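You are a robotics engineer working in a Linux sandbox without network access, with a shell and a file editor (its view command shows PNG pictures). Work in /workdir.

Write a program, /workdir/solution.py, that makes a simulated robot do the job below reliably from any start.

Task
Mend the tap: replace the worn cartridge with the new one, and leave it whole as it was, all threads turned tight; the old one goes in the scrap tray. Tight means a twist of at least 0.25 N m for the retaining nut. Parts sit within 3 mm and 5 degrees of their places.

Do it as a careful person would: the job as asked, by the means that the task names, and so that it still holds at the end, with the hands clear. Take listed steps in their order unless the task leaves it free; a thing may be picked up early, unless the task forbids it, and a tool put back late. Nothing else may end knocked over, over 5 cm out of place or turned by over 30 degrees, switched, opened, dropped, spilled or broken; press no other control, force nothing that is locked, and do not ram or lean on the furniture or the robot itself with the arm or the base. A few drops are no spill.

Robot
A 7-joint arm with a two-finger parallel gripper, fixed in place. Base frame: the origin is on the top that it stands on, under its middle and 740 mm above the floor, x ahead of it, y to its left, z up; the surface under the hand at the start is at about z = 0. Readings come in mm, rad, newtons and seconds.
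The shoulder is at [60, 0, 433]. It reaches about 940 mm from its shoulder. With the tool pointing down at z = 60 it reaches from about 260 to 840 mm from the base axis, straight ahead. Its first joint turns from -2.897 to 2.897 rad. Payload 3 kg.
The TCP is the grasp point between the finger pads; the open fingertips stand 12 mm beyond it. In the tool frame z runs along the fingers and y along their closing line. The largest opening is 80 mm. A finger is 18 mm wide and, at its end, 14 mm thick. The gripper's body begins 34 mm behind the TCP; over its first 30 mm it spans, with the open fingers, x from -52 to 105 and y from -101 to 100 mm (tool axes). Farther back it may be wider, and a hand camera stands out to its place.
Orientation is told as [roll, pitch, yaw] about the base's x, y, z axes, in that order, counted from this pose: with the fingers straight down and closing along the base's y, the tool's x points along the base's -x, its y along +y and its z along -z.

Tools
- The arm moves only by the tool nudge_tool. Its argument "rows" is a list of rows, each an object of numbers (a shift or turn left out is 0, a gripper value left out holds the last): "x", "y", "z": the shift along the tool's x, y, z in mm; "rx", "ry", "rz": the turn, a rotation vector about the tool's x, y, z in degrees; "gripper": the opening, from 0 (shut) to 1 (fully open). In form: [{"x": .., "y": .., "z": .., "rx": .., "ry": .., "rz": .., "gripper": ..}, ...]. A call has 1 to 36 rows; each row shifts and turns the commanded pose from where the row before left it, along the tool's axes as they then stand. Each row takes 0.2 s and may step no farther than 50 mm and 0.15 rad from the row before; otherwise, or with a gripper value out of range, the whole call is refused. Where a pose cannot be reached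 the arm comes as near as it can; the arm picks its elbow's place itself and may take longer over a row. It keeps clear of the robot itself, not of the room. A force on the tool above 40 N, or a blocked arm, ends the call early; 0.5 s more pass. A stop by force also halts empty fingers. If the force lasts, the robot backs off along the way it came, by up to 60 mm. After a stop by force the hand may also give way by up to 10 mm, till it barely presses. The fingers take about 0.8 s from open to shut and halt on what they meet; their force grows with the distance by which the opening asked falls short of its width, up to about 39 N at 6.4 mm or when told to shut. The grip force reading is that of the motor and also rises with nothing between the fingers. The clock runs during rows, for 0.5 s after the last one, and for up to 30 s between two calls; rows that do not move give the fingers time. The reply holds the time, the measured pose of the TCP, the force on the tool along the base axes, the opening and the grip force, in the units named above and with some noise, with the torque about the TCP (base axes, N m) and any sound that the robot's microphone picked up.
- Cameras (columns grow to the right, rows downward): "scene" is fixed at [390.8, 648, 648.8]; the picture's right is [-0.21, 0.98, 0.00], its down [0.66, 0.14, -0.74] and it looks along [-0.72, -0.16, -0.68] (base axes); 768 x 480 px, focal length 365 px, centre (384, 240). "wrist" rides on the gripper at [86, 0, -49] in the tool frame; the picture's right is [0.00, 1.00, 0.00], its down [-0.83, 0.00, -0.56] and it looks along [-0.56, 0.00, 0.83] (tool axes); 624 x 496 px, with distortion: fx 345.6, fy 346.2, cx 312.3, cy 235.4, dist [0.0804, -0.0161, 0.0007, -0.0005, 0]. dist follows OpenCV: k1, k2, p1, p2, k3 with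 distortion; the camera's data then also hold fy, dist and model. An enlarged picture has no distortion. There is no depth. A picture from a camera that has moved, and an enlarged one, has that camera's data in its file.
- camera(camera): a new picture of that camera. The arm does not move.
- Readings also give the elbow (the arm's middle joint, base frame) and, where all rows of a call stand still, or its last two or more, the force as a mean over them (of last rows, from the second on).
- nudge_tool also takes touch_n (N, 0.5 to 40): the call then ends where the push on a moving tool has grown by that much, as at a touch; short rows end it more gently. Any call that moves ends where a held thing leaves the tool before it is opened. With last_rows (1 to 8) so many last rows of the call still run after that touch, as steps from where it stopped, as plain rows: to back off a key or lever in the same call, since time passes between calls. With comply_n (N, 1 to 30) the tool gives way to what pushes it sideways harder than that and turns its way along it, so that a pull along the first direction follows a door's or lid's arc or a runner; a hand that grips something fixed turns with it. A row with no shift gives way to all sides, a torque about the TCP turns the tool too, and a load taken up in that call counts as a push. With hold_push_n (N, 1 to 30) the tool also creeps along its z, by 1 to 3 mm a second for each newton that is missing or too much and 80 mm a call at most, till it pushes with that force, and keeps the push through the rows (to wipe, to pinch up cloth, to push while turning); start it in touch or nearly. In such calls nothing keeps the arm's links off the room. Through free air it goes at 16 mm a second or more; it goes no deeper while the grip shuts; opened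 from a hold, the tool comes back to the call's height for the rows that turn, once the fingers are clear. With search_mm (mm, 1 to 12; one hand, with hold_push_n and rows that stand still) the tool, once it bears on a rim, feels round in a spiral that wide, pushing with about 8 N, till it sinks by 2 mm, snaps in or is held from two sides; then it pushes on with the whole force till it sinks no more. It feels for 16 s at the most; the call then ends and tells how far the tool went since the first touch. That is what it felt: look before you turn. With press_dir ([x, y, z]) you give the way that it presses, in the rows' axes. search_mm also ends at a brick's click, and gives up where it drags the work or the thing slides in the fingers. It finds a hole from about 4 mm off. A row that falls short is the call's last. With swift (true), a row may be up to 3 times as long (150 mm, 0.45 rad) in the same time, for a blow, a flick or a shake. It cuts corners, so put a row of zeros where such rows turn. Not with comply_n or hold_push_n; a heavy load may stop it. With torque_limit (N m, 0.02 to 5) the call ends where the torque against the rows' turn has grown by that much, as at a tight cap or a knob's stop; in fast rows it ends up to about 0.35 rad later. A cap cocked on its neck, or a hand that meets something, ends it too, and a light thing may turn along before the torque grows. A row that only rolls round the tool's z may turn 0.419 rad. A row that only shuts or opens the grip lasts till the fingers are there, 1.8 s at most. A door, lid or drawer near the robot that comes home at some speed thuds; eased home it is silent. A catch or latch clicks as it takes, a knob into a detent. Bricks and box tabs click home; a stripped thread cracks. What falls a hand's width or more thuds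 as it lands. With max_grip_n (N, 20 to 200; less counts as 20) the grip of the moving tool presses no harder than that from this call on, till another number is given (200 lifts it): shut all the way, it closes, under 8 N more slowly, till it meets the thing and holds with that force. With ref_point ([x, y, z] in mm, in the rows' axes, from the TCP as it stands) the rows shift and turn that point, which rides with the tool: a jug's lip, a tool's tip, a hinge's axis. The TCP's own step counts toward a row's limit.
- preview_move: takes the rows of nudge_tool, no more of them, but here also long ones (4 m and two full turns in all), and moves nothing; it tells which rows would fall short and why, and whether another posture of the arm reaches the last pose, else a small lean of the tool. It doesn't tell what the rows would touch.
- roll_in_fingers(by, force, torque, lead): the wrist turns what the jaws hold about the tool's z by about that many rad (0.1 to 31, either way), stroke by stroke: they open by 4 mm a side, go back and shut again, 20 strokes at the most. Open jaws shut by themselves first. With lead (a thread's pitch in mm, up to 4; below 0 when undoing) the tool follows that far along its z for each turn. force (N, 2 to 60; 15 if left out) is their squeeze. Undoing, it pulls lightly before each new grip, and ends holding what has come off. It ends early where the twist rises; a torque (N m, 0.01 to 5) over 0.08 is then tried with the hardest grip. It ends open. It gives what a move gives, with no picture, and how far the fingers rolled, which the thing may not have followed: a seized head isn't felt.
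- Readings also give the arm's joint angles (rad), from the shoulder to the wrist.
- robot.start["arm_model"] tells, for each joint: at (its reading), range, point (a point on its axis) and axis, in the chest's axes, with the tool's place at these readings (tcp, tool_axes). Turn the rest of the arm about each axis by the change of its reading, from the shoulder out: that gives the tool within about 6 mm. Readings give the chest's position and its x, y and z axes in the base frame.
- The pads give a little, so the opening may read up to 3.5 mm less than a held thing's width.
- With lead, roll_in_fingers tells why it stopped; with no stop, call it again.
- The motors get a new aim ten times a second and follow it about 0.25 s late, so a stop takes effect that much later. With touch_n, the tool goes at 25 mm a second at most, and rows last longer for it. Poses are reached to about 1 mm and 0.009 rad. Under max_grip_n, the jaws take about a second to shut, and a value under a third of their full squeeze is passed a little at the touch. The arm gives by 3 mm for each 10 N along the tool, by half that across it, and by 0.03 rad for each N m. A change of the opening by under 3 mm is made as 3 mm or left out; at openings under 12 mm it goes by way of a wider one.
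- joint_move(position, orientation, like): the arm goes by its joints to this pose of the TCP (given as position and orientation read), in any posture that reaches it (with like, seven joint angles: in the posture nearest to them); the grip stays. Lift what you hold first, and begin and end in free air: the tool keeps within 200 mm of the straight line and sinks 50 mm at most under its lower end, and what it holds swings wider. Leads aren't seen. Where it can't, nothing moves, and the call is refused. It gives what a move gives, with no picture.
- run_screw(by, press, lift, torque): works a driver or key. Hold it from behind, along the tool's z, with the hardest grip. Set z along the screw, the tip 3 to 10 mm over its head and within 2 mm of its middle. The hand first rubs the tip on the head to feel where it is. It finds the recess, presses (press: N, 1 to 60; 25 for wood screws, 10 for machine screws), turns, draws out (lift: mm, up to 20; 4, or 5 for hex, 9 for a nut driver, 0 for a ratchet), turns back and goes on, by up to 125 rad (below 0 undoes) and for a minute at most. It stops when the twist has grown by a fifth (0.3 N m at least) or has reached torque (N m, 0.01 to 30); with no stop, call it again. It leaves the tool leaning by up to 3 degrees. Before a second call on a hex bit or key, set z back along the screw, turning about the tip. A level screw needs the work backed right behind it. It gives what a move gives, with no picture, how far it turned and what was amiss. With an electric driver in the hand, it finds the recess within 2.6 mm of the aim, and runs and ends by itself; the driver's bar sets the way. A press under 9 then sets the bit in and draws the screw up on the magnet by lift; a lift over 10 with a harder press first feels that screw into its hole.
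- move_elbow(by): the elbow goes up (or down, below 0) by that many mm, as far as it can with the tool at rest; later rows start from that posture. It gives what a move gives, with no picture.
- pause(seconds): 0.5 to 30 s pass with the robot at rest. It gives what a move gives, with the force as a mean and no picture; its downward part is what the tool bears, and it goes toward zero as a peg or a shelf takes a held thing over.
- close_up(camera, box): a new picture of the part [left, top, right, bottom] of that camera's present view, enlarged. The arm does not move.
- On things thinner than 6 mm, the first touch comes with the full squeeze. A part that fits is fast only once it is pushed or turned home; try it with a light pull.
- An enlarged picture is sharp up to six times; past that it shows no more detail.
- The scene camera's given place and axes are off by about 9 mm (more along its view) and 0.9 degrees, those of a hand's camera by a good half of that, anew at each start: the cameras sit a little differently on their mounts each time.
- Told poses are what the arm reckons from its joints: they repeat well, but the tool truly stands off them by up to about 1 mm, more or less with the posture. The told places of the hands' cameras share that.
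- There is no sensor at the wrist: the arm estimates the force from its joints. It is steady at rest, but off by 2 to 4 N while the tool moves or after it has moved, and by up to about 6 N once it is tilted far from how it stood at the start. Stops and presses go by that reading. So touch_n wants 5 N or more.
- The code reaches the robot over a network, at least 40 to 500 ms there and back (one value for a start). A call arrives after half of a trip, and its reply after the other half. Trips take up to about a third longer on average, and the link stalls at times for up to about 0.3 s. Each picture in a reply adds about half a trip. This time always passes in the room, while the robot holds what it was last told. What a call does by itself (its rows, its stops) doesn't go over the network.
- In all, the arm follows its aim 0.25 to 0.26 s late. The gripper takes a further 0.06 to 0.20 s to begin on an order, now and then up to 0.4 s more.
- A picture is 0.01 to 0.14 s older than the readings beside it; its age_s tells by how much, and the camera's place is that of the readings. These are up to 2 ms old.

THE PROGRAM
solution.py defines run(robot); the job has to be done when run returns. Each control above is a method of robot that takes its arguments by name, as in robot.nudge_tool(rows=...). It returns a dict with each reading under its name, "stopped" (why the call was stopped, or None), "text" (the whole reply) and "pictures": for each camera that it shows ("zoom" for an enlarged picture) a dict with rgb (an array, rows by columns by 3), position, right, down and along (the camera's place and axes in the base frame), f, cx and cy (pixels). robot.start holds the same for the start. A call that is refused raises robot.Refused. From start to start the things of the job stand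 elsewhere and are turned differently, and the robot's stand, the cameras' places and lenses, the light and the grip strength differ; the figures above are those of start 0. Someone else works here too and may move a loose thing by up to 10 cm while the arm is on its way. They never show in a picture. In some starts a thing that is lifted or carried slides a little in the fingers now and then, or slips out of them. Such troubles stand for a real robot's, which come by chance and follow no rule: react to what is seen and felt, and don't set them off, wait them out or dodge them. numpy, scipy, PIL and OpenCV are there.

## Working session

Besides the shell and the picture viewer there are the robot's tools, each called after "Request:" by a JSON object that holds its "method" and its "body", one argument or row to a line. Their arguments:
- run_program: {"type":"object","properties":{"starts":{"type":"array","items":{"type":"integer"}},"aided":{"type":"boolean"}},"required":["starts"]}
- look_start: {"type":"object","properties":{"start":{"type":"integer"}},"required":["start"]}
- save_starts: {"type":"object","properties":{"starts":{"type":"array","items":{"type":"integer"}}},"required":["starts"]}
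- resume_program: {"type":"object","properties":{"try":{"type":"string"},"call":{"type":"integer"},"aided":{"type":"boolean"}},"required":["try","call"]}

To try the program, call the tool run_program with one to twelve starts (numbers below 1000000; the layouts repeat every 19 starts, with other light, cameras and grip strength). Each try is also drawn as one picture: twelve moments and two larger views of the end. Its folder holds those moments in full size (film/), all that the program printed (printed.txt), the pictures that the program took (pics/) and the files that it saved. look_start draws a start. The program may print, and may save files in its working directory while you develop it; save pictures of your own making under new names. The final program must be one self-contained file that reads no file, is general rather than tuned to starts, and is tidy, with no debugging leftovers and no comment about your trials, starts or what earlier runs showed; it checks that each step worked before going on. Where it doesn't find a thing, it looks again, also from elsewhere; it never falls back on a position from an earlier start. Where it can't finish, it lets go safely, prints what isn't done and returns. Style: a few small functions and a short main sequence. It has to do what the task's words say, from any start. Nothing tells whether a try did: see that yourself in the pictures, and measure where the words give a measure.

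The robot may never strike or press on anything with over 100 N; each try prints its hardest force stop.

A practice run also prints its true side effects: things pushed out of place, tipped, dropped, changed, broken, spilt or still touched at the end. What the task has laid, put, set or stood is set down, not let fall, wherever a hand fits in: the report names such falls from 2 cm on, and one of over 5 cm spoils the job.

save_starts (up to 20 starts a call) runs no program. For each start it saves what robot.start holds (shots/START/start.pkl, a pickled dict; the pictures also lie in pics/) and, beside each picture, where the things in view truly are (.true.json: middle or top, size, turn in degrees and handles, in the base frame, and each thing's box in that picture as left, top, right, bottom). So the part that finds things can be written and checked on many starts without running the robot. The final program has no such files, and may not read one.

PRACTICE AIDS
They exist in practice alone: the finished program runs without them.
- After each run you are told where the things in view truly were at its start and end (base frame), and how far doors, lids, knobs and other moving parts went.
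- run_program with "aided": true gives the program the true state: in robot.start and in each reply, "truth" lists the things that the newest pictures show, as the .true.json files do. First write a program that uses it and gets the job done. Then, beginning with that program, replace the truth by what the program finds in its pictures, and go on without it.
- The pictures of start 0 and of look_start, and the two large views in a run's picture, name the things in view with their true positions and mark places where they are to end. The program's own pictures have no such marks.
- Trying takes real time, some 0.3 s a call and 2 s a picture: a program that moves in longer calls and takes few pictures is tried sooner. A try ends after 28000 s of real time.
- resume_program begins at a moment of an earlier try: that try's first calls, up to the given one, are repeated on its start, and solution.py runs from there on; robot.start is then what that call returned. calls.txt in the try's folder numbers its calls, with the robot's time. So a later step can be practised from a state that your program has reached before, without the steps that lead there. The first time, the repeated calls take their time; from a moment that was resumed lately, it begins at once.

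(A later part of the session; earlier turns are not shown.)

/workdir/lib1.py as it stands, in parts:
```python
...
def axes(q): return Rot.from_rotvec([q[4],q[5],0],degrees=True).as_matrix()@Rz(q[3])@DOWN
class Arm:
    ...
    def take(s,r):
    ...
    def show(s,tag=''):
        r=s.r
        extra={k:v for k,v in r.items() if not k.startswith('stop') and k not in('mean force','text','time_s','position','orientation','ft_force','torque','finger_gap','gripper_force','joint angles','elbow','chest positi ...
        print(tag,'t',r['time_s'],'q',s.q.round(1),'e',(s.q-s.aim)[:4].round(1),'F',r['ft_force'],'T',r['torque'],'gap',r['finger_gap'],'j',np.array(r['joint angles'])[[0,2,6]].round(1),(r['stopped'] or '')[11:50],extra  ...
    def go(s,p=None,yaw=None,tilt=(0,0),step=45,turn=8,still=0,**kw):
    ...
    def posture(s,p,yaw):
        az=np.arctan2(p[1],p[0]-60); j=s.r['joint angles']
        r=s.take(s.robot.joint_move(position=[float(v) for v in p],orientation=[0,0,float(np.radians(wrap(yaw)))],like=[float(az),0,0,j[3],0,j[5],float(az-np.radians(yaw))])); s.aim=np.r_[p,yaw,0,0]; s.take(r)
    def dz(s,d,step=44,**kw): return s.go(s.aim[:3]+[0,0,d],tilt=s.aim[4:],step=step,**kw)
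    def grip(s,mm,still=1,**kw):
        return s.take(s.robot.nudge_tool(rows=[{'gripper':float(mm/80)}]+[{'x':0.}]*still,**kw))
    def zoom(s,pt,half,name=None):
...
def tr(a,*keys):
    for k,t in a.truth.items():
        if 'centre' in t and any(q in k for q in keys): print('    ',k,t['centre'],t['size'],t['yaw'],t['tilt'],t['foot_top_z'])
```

Request:
{"method": "resume_program", "body": {
  "try": "014_start0",
  "call": 304,
  "aided": true
}}

```text
start 0: the program ran to its end; ended at 573 s after 58 calls; force stops 0; side effects: tap lever is still touched; picture: runs/016_start0/film.png
truly, at the start (base frame, mm): new cartridge middle [-4.0, 545.0, 37.0], turned 126.0 degrees; cover dome middle [114.0, 360.0, 126.0], turned 90.0 degrees; mixer lever middle [144.0, 360.0, 167.0], turned 90.0 degrees; scrap tray top [80.0, 736.0, 4.0], turned -31.0 degrees; tap leaflet middle [-213.0, 575.0, 133.0], turned 105.0 degrees
truly, at the end (base frame, mm): new cartridge middle [115.0, 360.0, 129.0], turned 90.0 degrees; limiter ring middle [114.0, 361.0, 140.0], turned 90.0 degrees; retaining nut middle [114.0, 360.0, 122.0], turned -7.0 degrees; cover dome middle [114.0, 360.0, 126.0], turned 90.0 degrees; mixer lever middle [144.0, 360.0, 226.0], turned 90.0 degrees; worn cartridge middle [80.0, 735.0, 41.0], turned 0.0 degrees; scrap tray top [80.0, 736.0, 4.0], turned -31.0 degrees; tap leaflet middle [-213.0, 575.0, 133.0], turned 105.0 degrees; scrap tray middle [80.0, 736.0, 14.0], turned -31.0 degrees
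1 -0.6  1.1]  
in t 540.0 q [117.3 359.5 166.    0.    0.2  -0.2] e [ 1.1 -0.5  0.   0. ] F [-1.6, 0.6, 1.9] T [0.09, -0.04, -0.14] gap 55.3 j [ 2.1 -0.5  1.1] row 3: the force on the tool changed by 
     cover dome [117.0, 360.0, 158.0] [56.0, 56.0, 44.0] 90.0 0 [136.0, 180.0]
--- (0, -2) t 542.8 q [115.5 357.4 168.1   0.    0.2  -0.3] e [ 1.3 -0.6  0.1  0. ] F [1.0, 0.9, 2.0] T [0.0, 0.16, -0.25] gap 55.3 j [ 2.1 -0.6  1.1]  
in t 544.3 q [115.1 358.  165.2   0.1   0.6  -0.1] e [0.9 0.  0.  0.1] F [-0.7, 0.9, -0.4] T [0.03, -0.13, -0.36] gap 55.3 j [ 2.  -0.5  1.1] row 4: the force on the tool changed by 
     cover dome [115.0, 359.0, 157.0] [56.0, 56.0, 44.0] 90.0 1 [135.0, 180.0]
--- (0, 0) t 547.0 q [115.6 359.3 168.    0.    0.1  -0.2] e [ 1.4 -0.7  0.   0. ] F [-0.8, 0.3, 0.7] T [-0.1, -0.19, -0.24] gap 55.3 j [ 2.1 -0.6  1.1]  
in t 551.4 q [115.1 359.3 135.6   0.    0.1  -0.2] e [ 0.9 -0.7  0.   0. ] F [-1.8, -0.4, 2.6] T [0.05, 0.06, -0.24] gap 55.3 j [ 1.9 -0.3  0.9] row 18: the force on the tool changed b 
     cover dome [115.0, 360.0, 128.0] [56.0, 56.0, 44.0] 90.0 0 [105.0, 150.0]
press t 552.7 q [115.1 359.4 135.5   0.1   0.2  -0.3] e [ 0.9 -0.6  1.1  0.1] F [-1.6, -1.0, 5.8] T [0.05, 0.05, -0.25] gap 55.3 j [ 1.9 -0.3  0.9]  
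press t 553.6 q [115.2 359.5 135.5   0.1   0.1  -0.2] e [ 1.  -0.5  2.3  0.1] F [-3.9, -1.7, 8.6] T [0.02, 0.04, -0.26] gap 55.3 j [ 1.9 -0.3  0.9]  
press t 554.5 q [115.1 359.6 135.4   0.1   0.2  -0.3] e [ 0.9 -0.4  3.4  0.1] F [-2.0, -2.3, 12.3] T [-0.02, 0.01, -0.26] gap 55.3 j [ 1.9 -0.3  0.9]  
press t 555.4 q [115.  359.7 135.3   0.1   0.2  -0.2] e [ 0.8 -0.3  4.5  0.1] F [-1.8, -3.8, 19.4] T [-0.04, 0.03, -0.27] gap 55.3 j [ 1.9 -0.3  0.9]  
press t 556.4 q [114.5 359.4 134.1   0.1   0.1  -0.2] e [ 0.3 -0.6  4.5  0.1] F [-5.6, -6.3, 19.9] T [-0.14, 0.05, -0.25] gap 55.3 j [ 1.9 -0.3  0.9]  {'heard': 'snap'}
press t 557.3 q [114.5 359.4 134.    0.1   0.1  -0.1] e [ 0.3 -0.6  5.6  0.1] F [-4.1, -5.0, 22.9] T [-0.15, 0.04, -0.24] gap 55.3 j [ 1.9 -0.3  0.9]  
press t 558.2 q [114.6 359.4 133.6   0.1   0.2  -0.1] e [ 0.4 -0.6  6.4  0.1] F [-4.6, -5.4, 25.1] T [-0.18, 0.03, -0.24] gap 55.3 j [ 1.9 -0.3  0.9]  
     cover dome [114.0, 360.0, 126.0] [56.0, 56.0, 44.0] 90.0 0 [104.0, 149.0]
lever t 569.0 q [190.5 501.   14.5   0.1   0.2  -0.2] e [1.  0.5 0.5 0.1] F [-1.0, -0.5, -1.8] T [0.07, -0.24, -0.02] gap 44.5 j [ 1.7 -0.3  0.7]  
     mixer lever [144.0, 360.0, 226.0] [45.0, 105.0, 31.0] 90.0 0 [210.0, 241.0]
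```

```bash
cd /workdir; head -15 runs/016_start0/printed.txt | cut -c1-150; tail -2 runs/016_start0/calls.txt
cat > exp.py <<'E'
def run(robot):
    a=Arm(robot)
    x,y=114.5,359.7
    for dx,dy,w in [(1.5,0,0),(0,-1.5,0),(0,0,4),(0,0,0)]:
        a.go([x+dx,y+dy,195],w,step=8); a.go([x+dx,y+dy,184],step=5); a.show(f'--- {dx,dy,w}')
        a.go([x+dx,y+dy,172 if dx or dy or w else 160],touch_n=5,step=2); a.show('in'); a.zoom(a.p,30); tr(a,'lever')
    for i in range(7): a.dz(-1.2); a.show('press')
    a.dz(6); a.show('back')
    for i in range(3): a.dz(.8); a.show('pull')
    a.dz(-2.4); a.grip(70); a.dz(80); a.zoom(a.p-[0,0,80],60); tr(a,'lever')
E
cat lib1.py exp.py > solution.py
```

```text
OFF t 499.8 q [156.1 579.7 229.9  -1.7   0.    0.2] e [ 6.1 -0.8 -0.1 -1.7] F [-0.9, 0.2, -0.3] T [0.09, -0.21, -0.21] gap 61.7 j [ 1.9 -0.5  1.2]  
ring t 505.1 q [150.9 580.7  14.7   0.    0.3  -0.3] e [0.9 0.2 0.7 0. ] F [-0.7, -2.0, 0.3] T [0.34, -0.18, -0.18] gap 31.9 j [ 1.7 -0.2  1. ]  
     limiter ring [115.0, 361.0, 204.0] [33.0, 33.0, 9.0] 90.0 0 [199.0, 208.0]
--- (1.2, 0) t 512.1 q [116.1 359.5 163.3   0.    0.3  -0.3] e [ 0.7 -0.5  0.3  0. ] F [-1.7, 0.3, -0.2] T [0.09, -0.37, -0.25] gap 31.8 j [ 2.  -0.4 
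in t 513.5 q [115.7 360.  159.3   0.    0.2  -0.3] e [0.3 0.  0.  0. ] F [-2.9, 0.5, 0.0] T [0.17, -0.52, -0.21] gap 31.8 j [ 1.9 -0.4  1.1] row 3: th
     limiter ring [115.0, 361.0, 149.0] [33.0, 33.0, 9.0] 90.0 0 [145.0, 154.0]
--- (0, -1.2) t 516.0 q [115.3 358.2 163.1   0.    0.3  -0.3] e [ 1.1 -0.6  0.1  0. ] F [-0.4, -0.6, -0.1] T [0.3, -0.15, -0.21] gap 31.8 j [ 2.  -0.4
in t 517.6 q [115.2 358.8 158.5   0.    0.3  -0.3] e [1. 0. 0. 0.] F [-2.8, 1.9, 0.5] T [0.06, -0.4, -0.31] gap 31.8 j [ 1.9 -0.4  1.1] row 4: the for
     limiter ring [114.0, 359.0, 148.0] [33.0, 33.0, 9.0] 90.0 1 [144.0, 153.0]
--- (0, 0) t 519.9 q [115.1 359.5 163.4   0.    0.3  -0.3] e [ 0.9 -0.5  0.4  0. ] F [0.9, 1.2, 0.6] T [0.13, -0.01, -0.14] gap 31.8 j [ 2.  -0.4  1.2
in t 522.4 q [115.2 359.8 150.6   0.    0.3  -0.3] e [ 1.  -0.2  0.   0. ] F [-1.2, 0.3, 2.2] T [0.19, -0.27, -0.16] gap 31.8 j [ 1.9 -0.3  1.1] row 8
     limiter ring [114.0, 360.0, 140.0] [33.0, 33.0, 9.0] 90.0 0 [136.0, 145.0]
dome t 531.9 q [100.6 500.5  30.1   0.1   0.2  -0.3] e [0.3 0.  0.1 0.1] F [-1.9, -1.2, 0.1] T [0.31, -0.28, -0.15] gap 55.3 j [ 1.8 -0.2  1. ]  
--- (2, 0) t 538.6 q [117.7 359.2 168.1   0.1   0.2  -0.3] e [ 1.5 -0.8  0.1  0.1] F [-1.3, 0.4, 1.5] T [0.04, -0.12, -0.02] gap 55.3 j [ 2.1 -0.6  1.
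in t 540.0 q [117.3 359.5 166.    0.    0.2  -0.2] e [ 1.1 -0.5  0.   0. ] F [-1.6, 0.6, 1.9] T [0.09, -0.04, -0.14] gap 55.3 j [ 2.1 -0.5  1.1] row 3
361 572.4 s nudge_tool
362 572.6 s close_up
```

Request:
{"method": "resume_program", "body": {
  "try": "016_start0",
  "call": 361,
  "aided": true
}}

```text
start 0: the program ran to its end; ended at 607 s after 31 calls; force stops 0; side effects: none; picture: runs/017_start0/film.png
truly, at the start (base frame, mm): new cartridge middle [-4.0, 545.0, 37.0], turned 126.0 degrees; cover dome middle [114.0, 360.0, 126.0], turned 90.0 degrees; mixer lever middle [144.0, 360.0, 167.0], turned 90.0 degrees; scrap tray top [80.0, 736.0, 4.0], turned -31.0 degrees; tap leaflet middle [-213.0, 575.0, 133.0], turned 105.0 degrees
truly, at the end (base frame, mm): cover dome middle [114.0, 360.0, 126.0], turned 90.0 degrees; mixer lever middle [144.0, 360.0, 168.0], turned 90.0 degrees; worn cartridge middle [80.0, 735.0, 41.0], turned 0.0 degrees; scrap tray top [80.0, 736.0, 4.0], turned -31.0 degrees; tap leaflet middle [-213.0, 575.0, 133.0], turned 105.0 degrees; scrap tray middle [80.0, 736.0, 14.0], turned -31.0 degrees
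0.1 -0.3] F [-0.9, 0.1, -1.4] T [0.08, -0.07, -0.15] gap 44.5 j [ 2.3 -0.8  1.2]  
in t 586.5 q [114.7 359.4 171.9   4.1   0.1  -0.1] e [ 0.2 -0.3 -0.1  0.1] F [-0.3, 1.9, 0.8] T [-0.16, -0.21, -0.19] gap 44.5 j [ 2.2 -0.7  1. ]  
     mixer lever [144.0, 362.0, 173.0] [45.0, 105.0, 31.0] 94.0 1 [156.0, 189.0]
--- (0, 0, 0) t 589.5 q [114.8 359.7 184.    0.1   0.   -0.2] e [0.3 0.  0.  0.1] F [-1.9, -1.3, -1.3] T [0.31, -0.21, -0.09] gap 44.5 j [ 2.3 -0.8  1.2]  
in t 592.3 q [114.9 359.9 166.8   0.1   0.   -0.3] e [0.4 0.2 0.  0.1] F [-0.7, -0.6, -0.1] T [0.09, -0.15, -0.04] gap 44.5 j [ 2.2 -0.7  1.1] row 10: the force on the tool changed b 
     mixer lever [144.0, 360.0, 167.0] [45.0, 105.0, 31.0] 90.0 1 [151.0, 184.0]
press t 593.5 q [115.  359.9 166.7   0.1   0.   -0.3] e [0.5 0.2 1.1 0.1] F [-1.4, -1.4, 2.9] T [0.16, -0.22, -0.04] gap 44.5 j [ 2.2 -0.7  1.1]  
press t 594.5 q [115.  360.  166.6   0.    0.1  -0.3] e [0.5 0.3 2.2 0. ] F [-2.1, -3.2, 7.5] T [0.17, -0.23, -0.05] gap 44.5 j [ 2.2 -0.7  1.1]  
press t 595.4 q [115.1 360.  166.4   0.    0.1  -0.2] e [0.6 0.3 3.2 0. ] F [-2.5, -4.4, 12.4] T [0.15, -0.21, -0.06] gap 44.5 j [ 2.2 -0.7  1.1]  
press t 596.3 q [114.9 359.3 165.2   0.    0.   -0.2] e [ 0.4 -0.4  3.2  0. ] F [-1.8, -5.4, 15.6] T [0.04, -0.04, -0.05] gap 44.5 j [ 2.2 -0.6  1. ]  {'heard': 'snap'}
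press t 597.2 q [114.9 359.3 164.8  -0.   -0.1  -0.1] e [ 0.4 -0.4  4.  -0. ] F [-1.5, -7.3, 18.0] T [0.02, -0.09, -0.03] gap 44.5 j [ 2.2 -0.6  1. ]  
press t 598.2 q [115.  359.5 163.6  -0.   -0.1  -0.1] e [ 0.5 -0.2  4.  -0. ] F [-1.7, -7.1, 18.3] T [0.08, -0.08, -0.08] gap 44.7 j [ 2.2 -0.6  1. ]  
press t 599.1 q [115.1 359.3 162.3   0.    0.   -0.1] e [ 0.6 -0.4  3.9  0. ] F [-0.7, -7.1, 18.3] T [0.06, -0.07, -0.04] gap 44.7 j [ 2.2 -0.6  1. ]  
back t 600.0 q [115.1 359.2 162.3  -0.   -0.1  -0.2] e [ 0.6 -0.5 -2.1 -0. ] F [-0.4, 2.3, -8.7] T [0.28, -0.09, -0.11] gap 44.5 j [ 2.2 -0.6  1. ]  
pull t 600.9 q [115.  359.2 162.4  -0.   -0.1  -0.3] e [ 0.5 -0.5 -2.8 -0. ] F [0.1, -0.8, -13.2] T [0.39, -0.12, -0.11] gap 44.5 j [ 2.2 -0.6  1. ]  
pull t 601.8 q [115.  359.2 162.4   0.1  -0.1  -0.3] e [ 0.5 -0.5 -3.6  0.1] F [0.3, -0.5, -15.8] T [0.33, -0.11, -0.13] gap 44.5 j [ 2.2 -0.6  1. ]  
pull t 602.8 q [114.7 359.9 166.3   0.1   0.   -0.2] e [ 0.2  0.2 -0.5  0.1] F [-1.4, -2.9, -1.8] T [0.11, -0.15, -0.09] gap 44.5 j [ 2.2 -0.6  1.1]  {'heard': 'pop'}
     mixer lever [144.0, 360.0, 168.0] [45.0, 105.0, 31.0] 90.0 0 [152.0, 183.0]
```

```bash
cd /workdir; head -7 runs/017_start0/printed.txt | cut -c1-130
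python3 -c "
import cv2
a=cv2.imread('runs/017_start0/film.png'); print(a.shape); cv2.imwrite('tmp/a.png',a[a.shape[0]//2:])"
```

```text
--- (1.5, 0, 0) t 575.2 q [116.2 359.5 183.8   0.1   0.1  -0.1] e [ 0.2 -0.2 -0.2  0.1] F [-0.8, -1.0, -0.6] T [0.18, -0.09, -0.14
in t 576.9 q [116.5 360.3 179.2   0.1   0.2  -0.1] e [0.5 0.6 0.  0.1] F [-3.1, -0.1, 0.8] T [0.07, -0.38, -0.11] gap 44.5 j [ 2.3
     mixer lever [146.0, 361.0, 180.0] [45.0, 105.0, 31.0] 90.0 1 [163.0, 196.0]
--- (0, -1.5, 0) t 579.7 q [115.4 358.5 184.    0.1   0.2  -0.1] e [0.9 0.3 0.  0.1] F [-1.3, 0.4, 0.0] T [-0.04, -0.09, -0.14] ga
in t 581.5 q [115.  358.4 178.6   0.1   0.1  -0.1] e [0.5 0.2 0.  0.1] F [-1.4, 1.3, -0.3] T [-0.15, -0.01, -0.11] gap 44.5 j [ 2.
     mixer lever [144.0, 359.0, 179.0] [45.0, 105.0, 31.0] 90.0 1 [163.0, 196.0]
--- (0, 0, 4) t 584.6 q [114.6 359.6 183.9   3.7   0.1  -0.1] e [ 0.1 -0.1 -0.1 -0.3] F [-0.9, 0.1, -1.4] T [0.08, -0.07, -0.15] g
(1000, 1280, 3)
```

View /workdir/tmp/a.png

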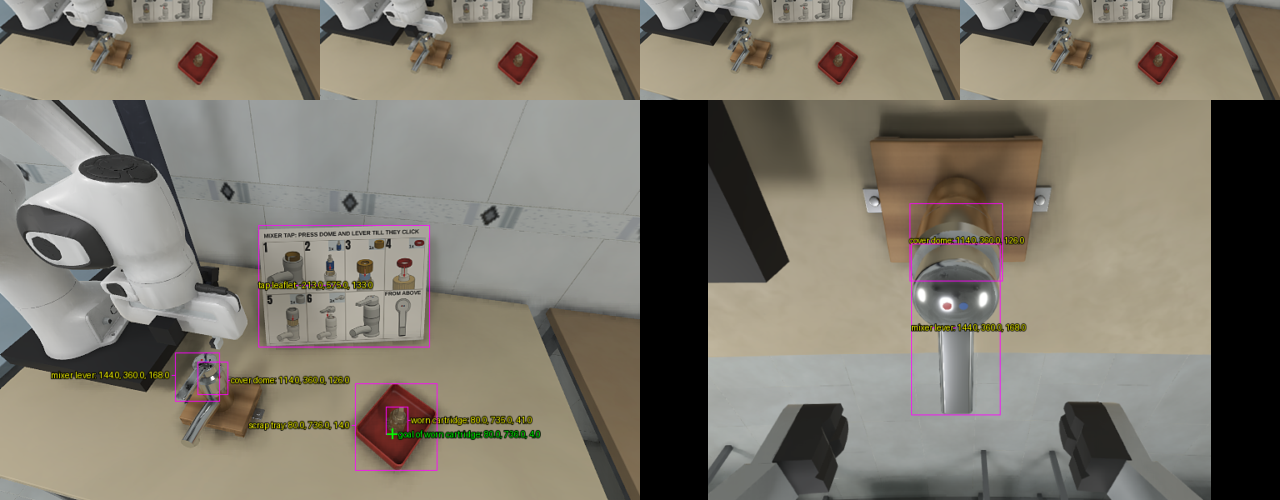

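```bash
cd /workdir; cat > exp.py <<'E'
def run(robot):
    a=Arm(robot)
    az0=np.degrees(np.arctan2(a.p[1],a.p[0]-60))
    def pol(r,az,z): return [60+r*np.cos(np.radians(az)),r*np.sin(np.radians(az)),z]
    def full(name):
        r=a.take(robot.close_up(camera='wrist',box=[0,0,624,496])); P=r['pictures']['zoom']
        cv2.imwrite(name+'.png',P['rgb'][...,::-1]); pickle.dump(dict(P,tcp=a.p,R=a.R,truth=r.get('truth'),j=a.r['joint angles']),open(name+'.pkl','wb'))
    c=np.array(a.truth['cover dome']['centre']); sp=a.truth['cover dome']['yaw']-90
    az=np.degrees(np.arctan2(c[1],c[0]-60))
    a.go([a.p[0],a.p[1],390]); a.go(pol(330,az0,390),az0); a.posture(pol(330,az0,390),az0); a.show('survey')
    seq=[az-35,az,az+35]
    if abs(az0-seq[0])>abs(az0-seq[2]): seq=seq[::-1]
    for i,z in enumerate(seq):
        a.go(pol(330,z,390),z,still=1); full(f's{i}')
    a.go([c[0],c[1],330],az+45); a.posture([c[0],c[1],330],az+45)
    dots=np.array([c[0],c[1],177.])
    views=[(45,0,0,330),(45,0,0,230),(45,-70,0,250),(-45,0,0,230),(-45,0,60,300),(0,0,0,205),(0,-40,-60,280),(90,0,0,230),(135,0,0,230),(135,0,-60,300),(135,-70,0,250),(170,0,0,205)]
    for i,(rel,dx,dy,z) in enumerate(views):
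        R=axes([0,0,0,az+rel,0,0]); p=np.array([c[0],c[1],z])+R@[dx,dy,0]
        a.go(p,az+rel,still=1); a.show(f'view{i}'); a.zoom(dots,38,f'c{i}')
    n=np.array(a.truth['new cartridge']['centre']); azn=np.degrees(np.arctan2(n[1],n[0]-60)); rn=np.hypot(n[0]-60,n[1])
    a.go([a.aim[0],a.aim[1],260],az+45)
    a.go(pol(min(rn,700),azn,260),azn,still=1); a.show('cart'); a.zoom(n,60,'n0'); full('f0')
    if rn<740:
        a.go(pol(rn,azn,260),azn+120,still=1); a.zoom(n,60,'n1')
    print(a.r['text'])
E
cat lib1.py exp.py > solution.py
```

```text
(no output)
```

Request:
{"method": "run_program", "body": {
  "starts": [1,2,3,5,6,7,9,10,13,15,17,18],
  "aided": true
}}

```text
start 1: the program ran to its end; ended at 46 s after 39 calls; force stops 0; side effects: none; picture: runs/018_start1/film.png
truly, at the start (base frame, mm): new cartridge middle [629.0, 501.0, 37.0], turned -31.0 degrees; cover dome middle [406.0, 174.0, 126.0], turned 45.0 degrees; mixer lever middle [427.0, 153.0, 167.0], turned 45.0 degrees; scrap tray top [585.0, 315.0, 4.0], turned -98.0 degrees; tap leaflet middle [199.0, 409.0, 133.0], turned 28.0 degrees; scrap tray middle [585.0, 315.0, 14.0], turned -98.0 degrees
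truly, at the end (base frame, mm): new cartridge middle [629.0, 501.0, 37.0], turned -31.0 degrees; cover dome middle [406.0, 174.0, 126.0], turned 45.0 degrees; mixer lever middle [427.0, 153.0, 167.0], turned 45.0 degrees; scrap tray top [585.0, 315.0, 4.0], turned -98.0 degrees; scrap tray middle [585.0, 315.0, 14.0], turned -98.0 degrees; tap leaflet middle [199.0, 409.0, 133.0], turned 28.0 degrees
urvey t 3.7 q [302.3 224.7 389.9  42.8   0.1   0.2] e [ 0.4  0.2 -0.1 -0.1] F [-1.5, -0.3, 1.4] T [0.02, -0.2, -0.06] gap 79.9 j [ 0.7  0.  -0. ]  
view0 t 14.8 q [406.1 174.5 330.5  71.6   0.    0. ] e [ 0.1  0.5  0.5 -0.1] F [-0.2, -0.9, 0.3] T [0.2, -0.19, 0.06] gap 79.9 j [ 0.5  0.  -0.8]  
view1 t 16.5 q [405.4 173.8 230.1  71.6   0.    0. ] e [-0.6 -0.2  0.1 -0.1] F [0.0, -0.3, 0.9] T [-0.01, -0.01, 0.14] gap 79.9 j [ 0.5  0.  -0.8]  
view2 t 17.9 q [428.2 240.6 250.   71.7   0.    0. ] e [ 0.2  0.1  0.  -0. ] F [0.1, 0.8, -0.3] T [0.04, -0.2, 0.04] gap 79.9 j [ 0.5  0.1 -0.7]  
view3 t 21.4 q [405.8 174.5 229.7 -18.3  -0.1  -0.2] e [-0.2  0.5 -0.3  0. ] F [1.1, 1.3, -0.7] T [0.05, 0.07, 0.07] gap 79.9 j [0.4 0.  0.8]  
view4 t 23.1 q [424.5 231.1 299.  -18.2  -0.1  -0.1] e [-0.3  0.1 -1.   0.1] F [-0.7, 0.0, 0.2] T [0.03, -0.17, -0.06] gap 79.9 j [0.5 0.1 0.9]  
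view5 t 25.4 q [405.7 174.6 204.8  26.6  -0.1   0.2] e [-0.3  0.6 -0.2 -0.1] F [-1.2, 0.5, 0.3] T [0.09, -0.17, 0.14] gap 79.9 j [0.4 0.  0. ]  
view6 t 27.3 q [468.2 138.3 280.4  26.5  -0.1   0.2] e [-0.5 -0.1  0.4 -0.2] F [-1.7, 0.2, -1.3] T [0.0, -0.2, -0.13] gap 79.9 j [ 0.4 -0.  -0.1]  
view7 t 30.8 q [406.1 174.1 229.4 116.9  -0.2   0.1] e [ 0.1  0.1 -0.6  0.2] F [0.7, -0.6, -1.1] T [0.23, -0.08, 0.07] gap 79.9 j [ 0.5 -0.  -1.6]  
view8 t 33.0 q [406.3 173.9 229.4 161.6  -0.1   0. ] e [ 0.3 -0.1 -0.6 -0.1] F [-0.8, 1.2, -0.5] T [-0.06, -0.19, 0.13] gap 79.9 j [ 0.5 -0.1 -2.3]  
view9 t 34.7 q [423.9 231.3 299.1 161.5  -0.1   0. ] e [-0.9  0.3 -0.9 -0.2] F [0.2, -1.5, 1.0] T [0.23, -0.07, -0.05] gap 79.9 j [ 0.6  0.  -2.3]  
view10 t 36.4 q [339.1 195.7 249.4 161.5   0.    0. ] e [-0.4 -0.3 -0.6 -0.2] F [0.9, 1.1, 1.2] T [0.0, -0.03, -0.01] gap 79.9 j [ 0.6 -0.  -2.2]  
view11 t 38.5 q [406.1 173.8 204.1 196.6  -0.1   0.2] e [ 0.1 -0.2 -0.9 -0.1] F [0.3, 0.5, 0.4] T [0.04, -0.07, 0.0] gap 79.9 j [ 0.6 -0.2 -3. ]  
cart t 45.0 q [584.5 462.7 258.8  41.6  -0.1  -0.1] e [-0.9  0.1 -1.2  0.2] F [-0.9, -1.2, -0.2] T [0.08, -0.17, -0.05] gap 79.9 j [ 0.7 -0.  -0. ]  
time_s: 45.0
position: [584.5, 462.7, 258.8]
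orientation: [-0.003, 0.0, 0.726]
ft_force: [-0.9, -1.2, -0.2]
torque: [0.08, -0.17, -0.05]
finger_gap: 79.9
gripper_force: 0.0
joint angles: [0.744, 0.651, -0.024, 1.576, 0.014, 0.916, -0.01]
elbow: [249.9, 172.9, 635.0]
joints allow a turn about the tool's z of: [2.443, -4.014]
chest position: [-0.0, 0.0, 433.2]
chest axes: [[1.0, 0.0001, 0.0], [-0.0001, 1.0, 0.0], [0.0, 0.0, 1.0]]

start 2: the program ran to its end; ended at 53 s after 41 calls; force stops 0; side effects: none; picture: runs/018_start2/film.png
truly, at the start (base frame, mm): new cartridge middle [668.0, -182.0, 37.0], turned -41.0 degrees; cover dome middle [360.0, -264.0, 126.0], turned 0.0 degrees; mixer lever middle [360.0, -294.0, 167.0], turned 0.0 degrees; scrap tray top [529.0, -261.0, 4.0], turned -114.0 degrees; scrap tray middle [529.0, -261.0, 14.0], turned -114.0 degrees; tap leaflet middle [471.0, 104.0, 133.0], turned 2.0 degrees
truly, at the end (base frame, mm): new cartridge middle [668.0, -182.0, 37.0], turned -41.0 degrees; cover dome middle [360.0, -264.0, 126.0], turned 0.0 degrees; mixer lever middle [360.0, -294.0, 167.0], turned 0.0 degrees; scrap tray top [529.0, -261.0, 4.0], turned -114.0 degrees; scrap tray middle [529.0, -261.0, 14.0], turned -114.0 degrees; tap leaflet middle [471.0, 104.0, 133.0], turned 2.0 degrees
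 [-0.4, 0.6, -0.1] T [-0.07, 0.03, 0.05] gap 80.0 j [-0.5  0.  -0. ]  
view0 t 15.7 q [ 359.8 -264.1  330.2    3.8   -0.2    0.1] e [-0.2 -0.1  0.2  0.1] F [1.5, 0.9, -1.4] T [-0.07, 0.19, 0.04] gap 80.0 j [-0.7 -0.  -0.8]  
view1 t 17.6 q [ 359.7 -264.1  230.1    3.7   -0.1   -0.1] e [-0.3 -0.1  0.1  0. ] F [0.5, 1.8, 1.7] T [-0.21, 0.14, 0.06] gap 80.0 j [-0.7 -0.1 -0.8]  
view2 t 19.4 q [ 429.8 -259.3  250.4    3.8    0.    -0.1] e [-0.1  0.2  0.4  0.1] F [-0.4, 2.6, -1.1] T [-0.31, 0.1, 0.08] gap 80.0 j [-0.6 -0.  -0.7]  
view3 t 23.0 q [ 360.2 -264.   230.1  -86.5    0.1    0. ] e [ 0.2  0.   0.1 -0.2] F [-0.1, 0.7, 1.6] T [-0.12, 0.07, 0.01] gap 80.0 j [-0.6 -0.1  0.8]  
view4 t 24.9 q [ 419.9 -259.7  299.4  -86.3    0.1    0. ] e [ 0.   0.5 -0.6  0.1] F [-1.0, 0.7, -0.8] T [-0.14, -0.05, 0.05] gap 80.0 j [-0.6 -0.   0.9]  
view5 t 27.4 q [ 359.7 -263.9  204.5  -41.5    0.1   -0.1] e [-0.3  0.1 -0.5 -0.1] F [-0.4, 0.5, -0.1] T [-0.09, 0.05, 0.01] gap 80.0 j [-0.6 -0.1 -0. ]  
view6 t 29.2 q [ 350.3 -335.7  280.2  -41.6    0.2   -0.2] e [-0.1 -0.2  0.2 -0.2] F [0.2, 0.3, 0.5] T [-0.02, 0.17, -0.08] gap 80.0 j [-0.7 -0.2 -0.1]  
view7 t 33.0 q [ 359.6 -263.7  229.2   48.6   -0.     0.3] e [-0.4  0.3 -0.8 -0.1] F [0.7, 1.5, 0.2] T [-0.2, 0.27, 0.06] gap 80.0 j [-0.5 -0.2 -1.6]  
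view8 t 35.5 q [ 359.9 -263.5  229.2   93.7   -0.    -0.1] e [-0.1  0.5 -0.8  0.1] F [0.4, 2.2, -0.2] T [-0.34, 0.05, 0.07] gap 80.0 j [-0.5 -0.2 -2.3]  
view9 t 37.3 q [ 420.1 -259.5  299.3   93.7    0.     0. ] e [ 0.2  0.7 -0.7  0.1] F [0.3, 1.7, -0.5] T [-0.12, 0.08, 0.13] gap 80.0 j [-0.5 -0.2 -2.2]  
view10 t 39.3 q [ 355.3 -194.   249.3   93.7   -0.    -0.1] e [-0.2  0.1 -0.7  0.1] F [0.9, 0.7, 1.4] T [-0.19, 0.19, 0.18] gap 80.0 j [-0.5 -0.1 -2.2]  
view11 t 41.5 q [ 360.1 -264.   203.7  128.7    0.3    0.1] e [ 0.1  0.  -1.3  0. ] F [-0.3, 1.0, 1.1] T [-0.08, 0.11, 0.14] gap 80.0 j [-0.5 -0.3 -3. ]  
cart t 48.3 q [ 667.9 -181.   258.4  -16.8    0.     0.2] e [-0.1  1.  -1.6 -0.1] F [1.2, 0.1, -0.8] T [-0.13, 0.15, 0.02] gap 80.0 j [-0.2 -0.1 -0. ]  
time_s: 52.9
position: [667.7, -181.9, 258.7]
orientation: [-0.002, -0.004, 1.804]
ft_force: [-0.4, 0.5, 0.1]
torque: [-0.14, 0.06, 0.02]
finger_gap: 80.0
gripper_force: 0.1
joint angles: [-0.548, 0.483, 0.278, 1.883, -0.173, 0.798, -1.986]
elbow: [257.1, -94.0, 676.1]
joints allow a turn about the tool's z of: [4.712, -2.094]
chest position: [0.1, 0.1, 433.0]
chest axes: [[1.0, 0.0, 0.0], [0.0, 1.0, 0.0], [0.0, 0.0, 1.0]]

start 3: the program ran to its end; ended at 51 s after 41 calls; force stops 0; side effects: none; picture: runs/018_start3/film.png
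truly, at the start (base frame, mm): new cartridge middle [280.0, 224.0, 37.0], turned -50.0 degrees; cover dome middle [443.0, 462.0, 126.0], turned -135.0 degrees; mixer lever middle [421.0, 484.0, 167.0], turned -135.0 degrees; scrap tray top [436.0, 302.0, 4.0], turned -154.0 degrees; tap leaflet middle [512.0, 46.0, 133.0], turned -143.0 degrees
truly, at the end (base frame, mm): new cartridge middle [280.0, 224.0, 37.0], turned -50.0 degrees; cover dome middle [443.0, 462.0, 126.0], turned -135.0 degrees; mixer lever middle [421.0, 484.0, 167.0], turned -135.0 degrees; scrap tray top [436.0, 302.0, 4.0], turned -154.0 degrees; scrap tray middle [436.0, 302.0, 14.0], turned -154.0 degrees; tap leaflet middle [512.0, 46.0, 133.0], turned -143.0 degrees
survey t 3.0 q [389.3  19.  389.5   3.3   0.1  -0.1] e [-0.1 -0.2 -0.5 -0. ] F [1.7, 0.4, -0.3] T [-0.04, 0.04, 0.03] gap 80.0 j [ 0.  0. -0.]  
view0 t 15.1 q [443.2 461.8 329.8  95.4   0.1  -0.1] e [ 0.2 -0.2 -0.2  0.1] F [1.4, 1.4, 0.2] T [-0.14, 0.08, -0.21] gap 80.0 j [ 0.9 -0.  -0.8]  
view1 t 16.8 q [443.  461.9 230.2  95.4   0.1  -0.1] e [ 0.  -0.1  0.2  0.1] F [1.3, 0.9, -0.2] T [-0.05, 0.12, -0.08] gap 80.0 j [ 0.9  0.  -0.8]  
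view2 t 18.3 q [436.3 531.4 250.4  95.4   0.1  -0.1] e [-0.2 -0.3  0.4  0.1] F [1.3, 0.9, 0.3] T [-0.13, 0.31, -0.07] gap 80.0 j [ 0.9  0.  -0.7]  
view3 t 21.9 q [442.9 462.  229.7   5.3   0.3   0. ] e [-0.1  0.  -0.3 -0.1] F [1.1, 0.6, -0.5] T [0.04, 0.23, -0.04] gap 80.0 j [ 1.1 -0.3  0.7]  
view4 t 23.6 q [437.8 521.9 299.9   5.4   0.    0. ] e [ 0.4  0.2 -0.1  0. ] F [0.4, 0.4, 0.5] T [-0.21, 0.06, -0.14] gap 80.0 j [ 1.2 -0.3  0.8]  
view5 t 25.9 q [442.7 462.  205.2  50.3   0.2   0.1] e [-0.3  0.   0.2 -0. ] F [0.6, 1.1, -0.6] T [-0.23, 0.04, 0.01] gap 80.0 j [ 1.  -0.1 -0.1]  
view6 t 27.6 q [514.7 453.8 279.4  50.2  -0.1  -0.1] e [-0.  -0.7 -0.6 -0.1] F [0.9, 0.8, 0.5] T [-0.09, 0.07, -0.15] gap 80.0 j [ 0.9 -0.2 -0.2]  
view7 t 31.2 q [442.2 461.9 229.5 140.5  -0.1  -0.2] e [-0.8 -0.1 -0.5  0.1] F [1.3, -0.3, -0.6] T [0.04, 0.25, -0.15] gap 80.0 j [ 0.8  0.1 -1.5]  
view8 t 33.5 q [442.5 461.8 229.5 185.4  -0.1  -0.1] e [-0.5 -0.2 -0.5  0.1] F [0.3, 0.4, -0.1] T [-0.15, -0.01, 0.06] gap 80.0 j [ 0.6  0.2 -2.2]  
view9 t 35.2 q [436.9 521.7 298.9 185.4  -0.2  -0. ] e [-0.5 -0.  -1.1  0.1] F [0.0, 0.9, -1.3] T [-0.02, 0.05, 0.14] gap 80.0 j [ 0.7  0.3 -2.2]  
view10 t 37.0 q [373.  455.5 249.2 185.3  -0.1  -0.1] e [-0.3  0.  -0.8 -0. ] F [0.3, 0.5, -0.3] T [-0.17, 0.11, -0.1] gap 80.0 j [ 0.7  0.3 -2.2]  
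view11 t 39.1 q [443.  461.5 203.8 220.4   0.1  -0.1] e [ 0.  -0.5 -1.2  0. ] F [0.7, 0.3, 0.4] T [-0.09, 0.05, -0.02] gap 80.0 j [ 0.6  0.3 -2.8]  
cart t 45.6 q [280.1 223.8 258.5  45.7   0.2   0. ] e [ 0.1 -0.2 -1.5  0.2] F [1.2, 1.1, -1.1] T [0.14, 0.24, 0.02] gap 80.0 j [ 0.9 -0.1  0. ]  
time_s: 50.2
position: [279.8, 223.6, 258.1]
orientation: [0.002, -0.002, 2.89]
ft_force: [0.4, 0.6, 0.1]
torque: [0.04, -0.06, 0.08]
finger_gap: 80.0
gripper_force: 0.1
joint angles: [1.201, -0.403, -0.511, 2.978, -0.374, 0.553, -1.845]
elbow: [77.0, -69.1, 752.1]
joints allow a turn about the tool's z of: [4.712, -2.269]
chest position: [0.2, 0.0, 433.0]
chest axes: [[1.0, 0.0, 0.0], [0.0, 1.0, 0.0], [0.0, 0.0, 1.0]]

start 5: the program ran to its end; ended at 44 s after 41 calls; force stops 0; side effects: none; picture: runs/018_start5/film.png
truly, at the start (base frame, mm): new cartridge middle [663.0, -261.0, 37.0], turned -60.0 degrees; cover dome middle [410.0, -214.0, 126.0], turned 0.0 degrees; mixer lever middle [410.0, -244.0, 167.0], turned 0.0 degrees; scrap tray top [604.0, -131.0, 4.0], turned -18.0 degrees
truly, at the end (base frame, mm): new cartridge middle [663.0, -261.0, 37.0], turned -60.0 degrees; cover dome middle [410.0, -214.0, 126.0], turned 0.0 degrees; mixer lever middle [410.0, -244.0, 167.0], turned 0.0 degrees; scrap tray top [604.0, -131.0, 4.0], turned -18.0 degrees; scrap tray middle [604.0, -131.0, 14.0], turned -18.0 degrees; tap leaflet middle [540.0, 125.0, 133.0], turned -4.0 degrees
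.1  0.3 -0.1] F [0.6, -0.3, -0.7] T [0.2, -0.19, -0.12] gap 79.9 j [-1.3  0.  -0. ]  
view0 t 12.8 q [ 409.8 -214.4  329.7   13.7   -0.2    0.1] e [-0.2 -0.4 -0.3  0.1] F [-0.2, 0.6, 0.4] T [0.08, -0.17, -0.17] gap 79.9 j [-0.6  0.  -0.8]  
view1 t 14.3 q [ 410.  -213.8  229.5   13.6   -0.2    0.1] e [ 0.   0.2 -0.5  0. ] F [0.2, 0.1, 0.9] T [0.27, -0.16, 0.17] gap 79.9 j [-0.6  0.  -0.8]  
view2 t 15.6 q [ 478.3 -197.   250.3   13.7   -0.1    0.2] e [0.3 0.6 0.3 0.1] F [-1.3, 0.0, 0.0] T [0.21, -0.31, 0.0] gap 79.9 j [-0.5  0.1 -0.7]  
view3 t 18.8 q [ 410.1 -213.9  229.6  -76.6   -0.1   -0.2] e [ 0.1  0.1 -0.4 -0.2] F [-0.1, 0.5, -0.8] T [0.3, -0.32, -0.03] gap 79.9 j [-0.5 -0.1  0.8]  
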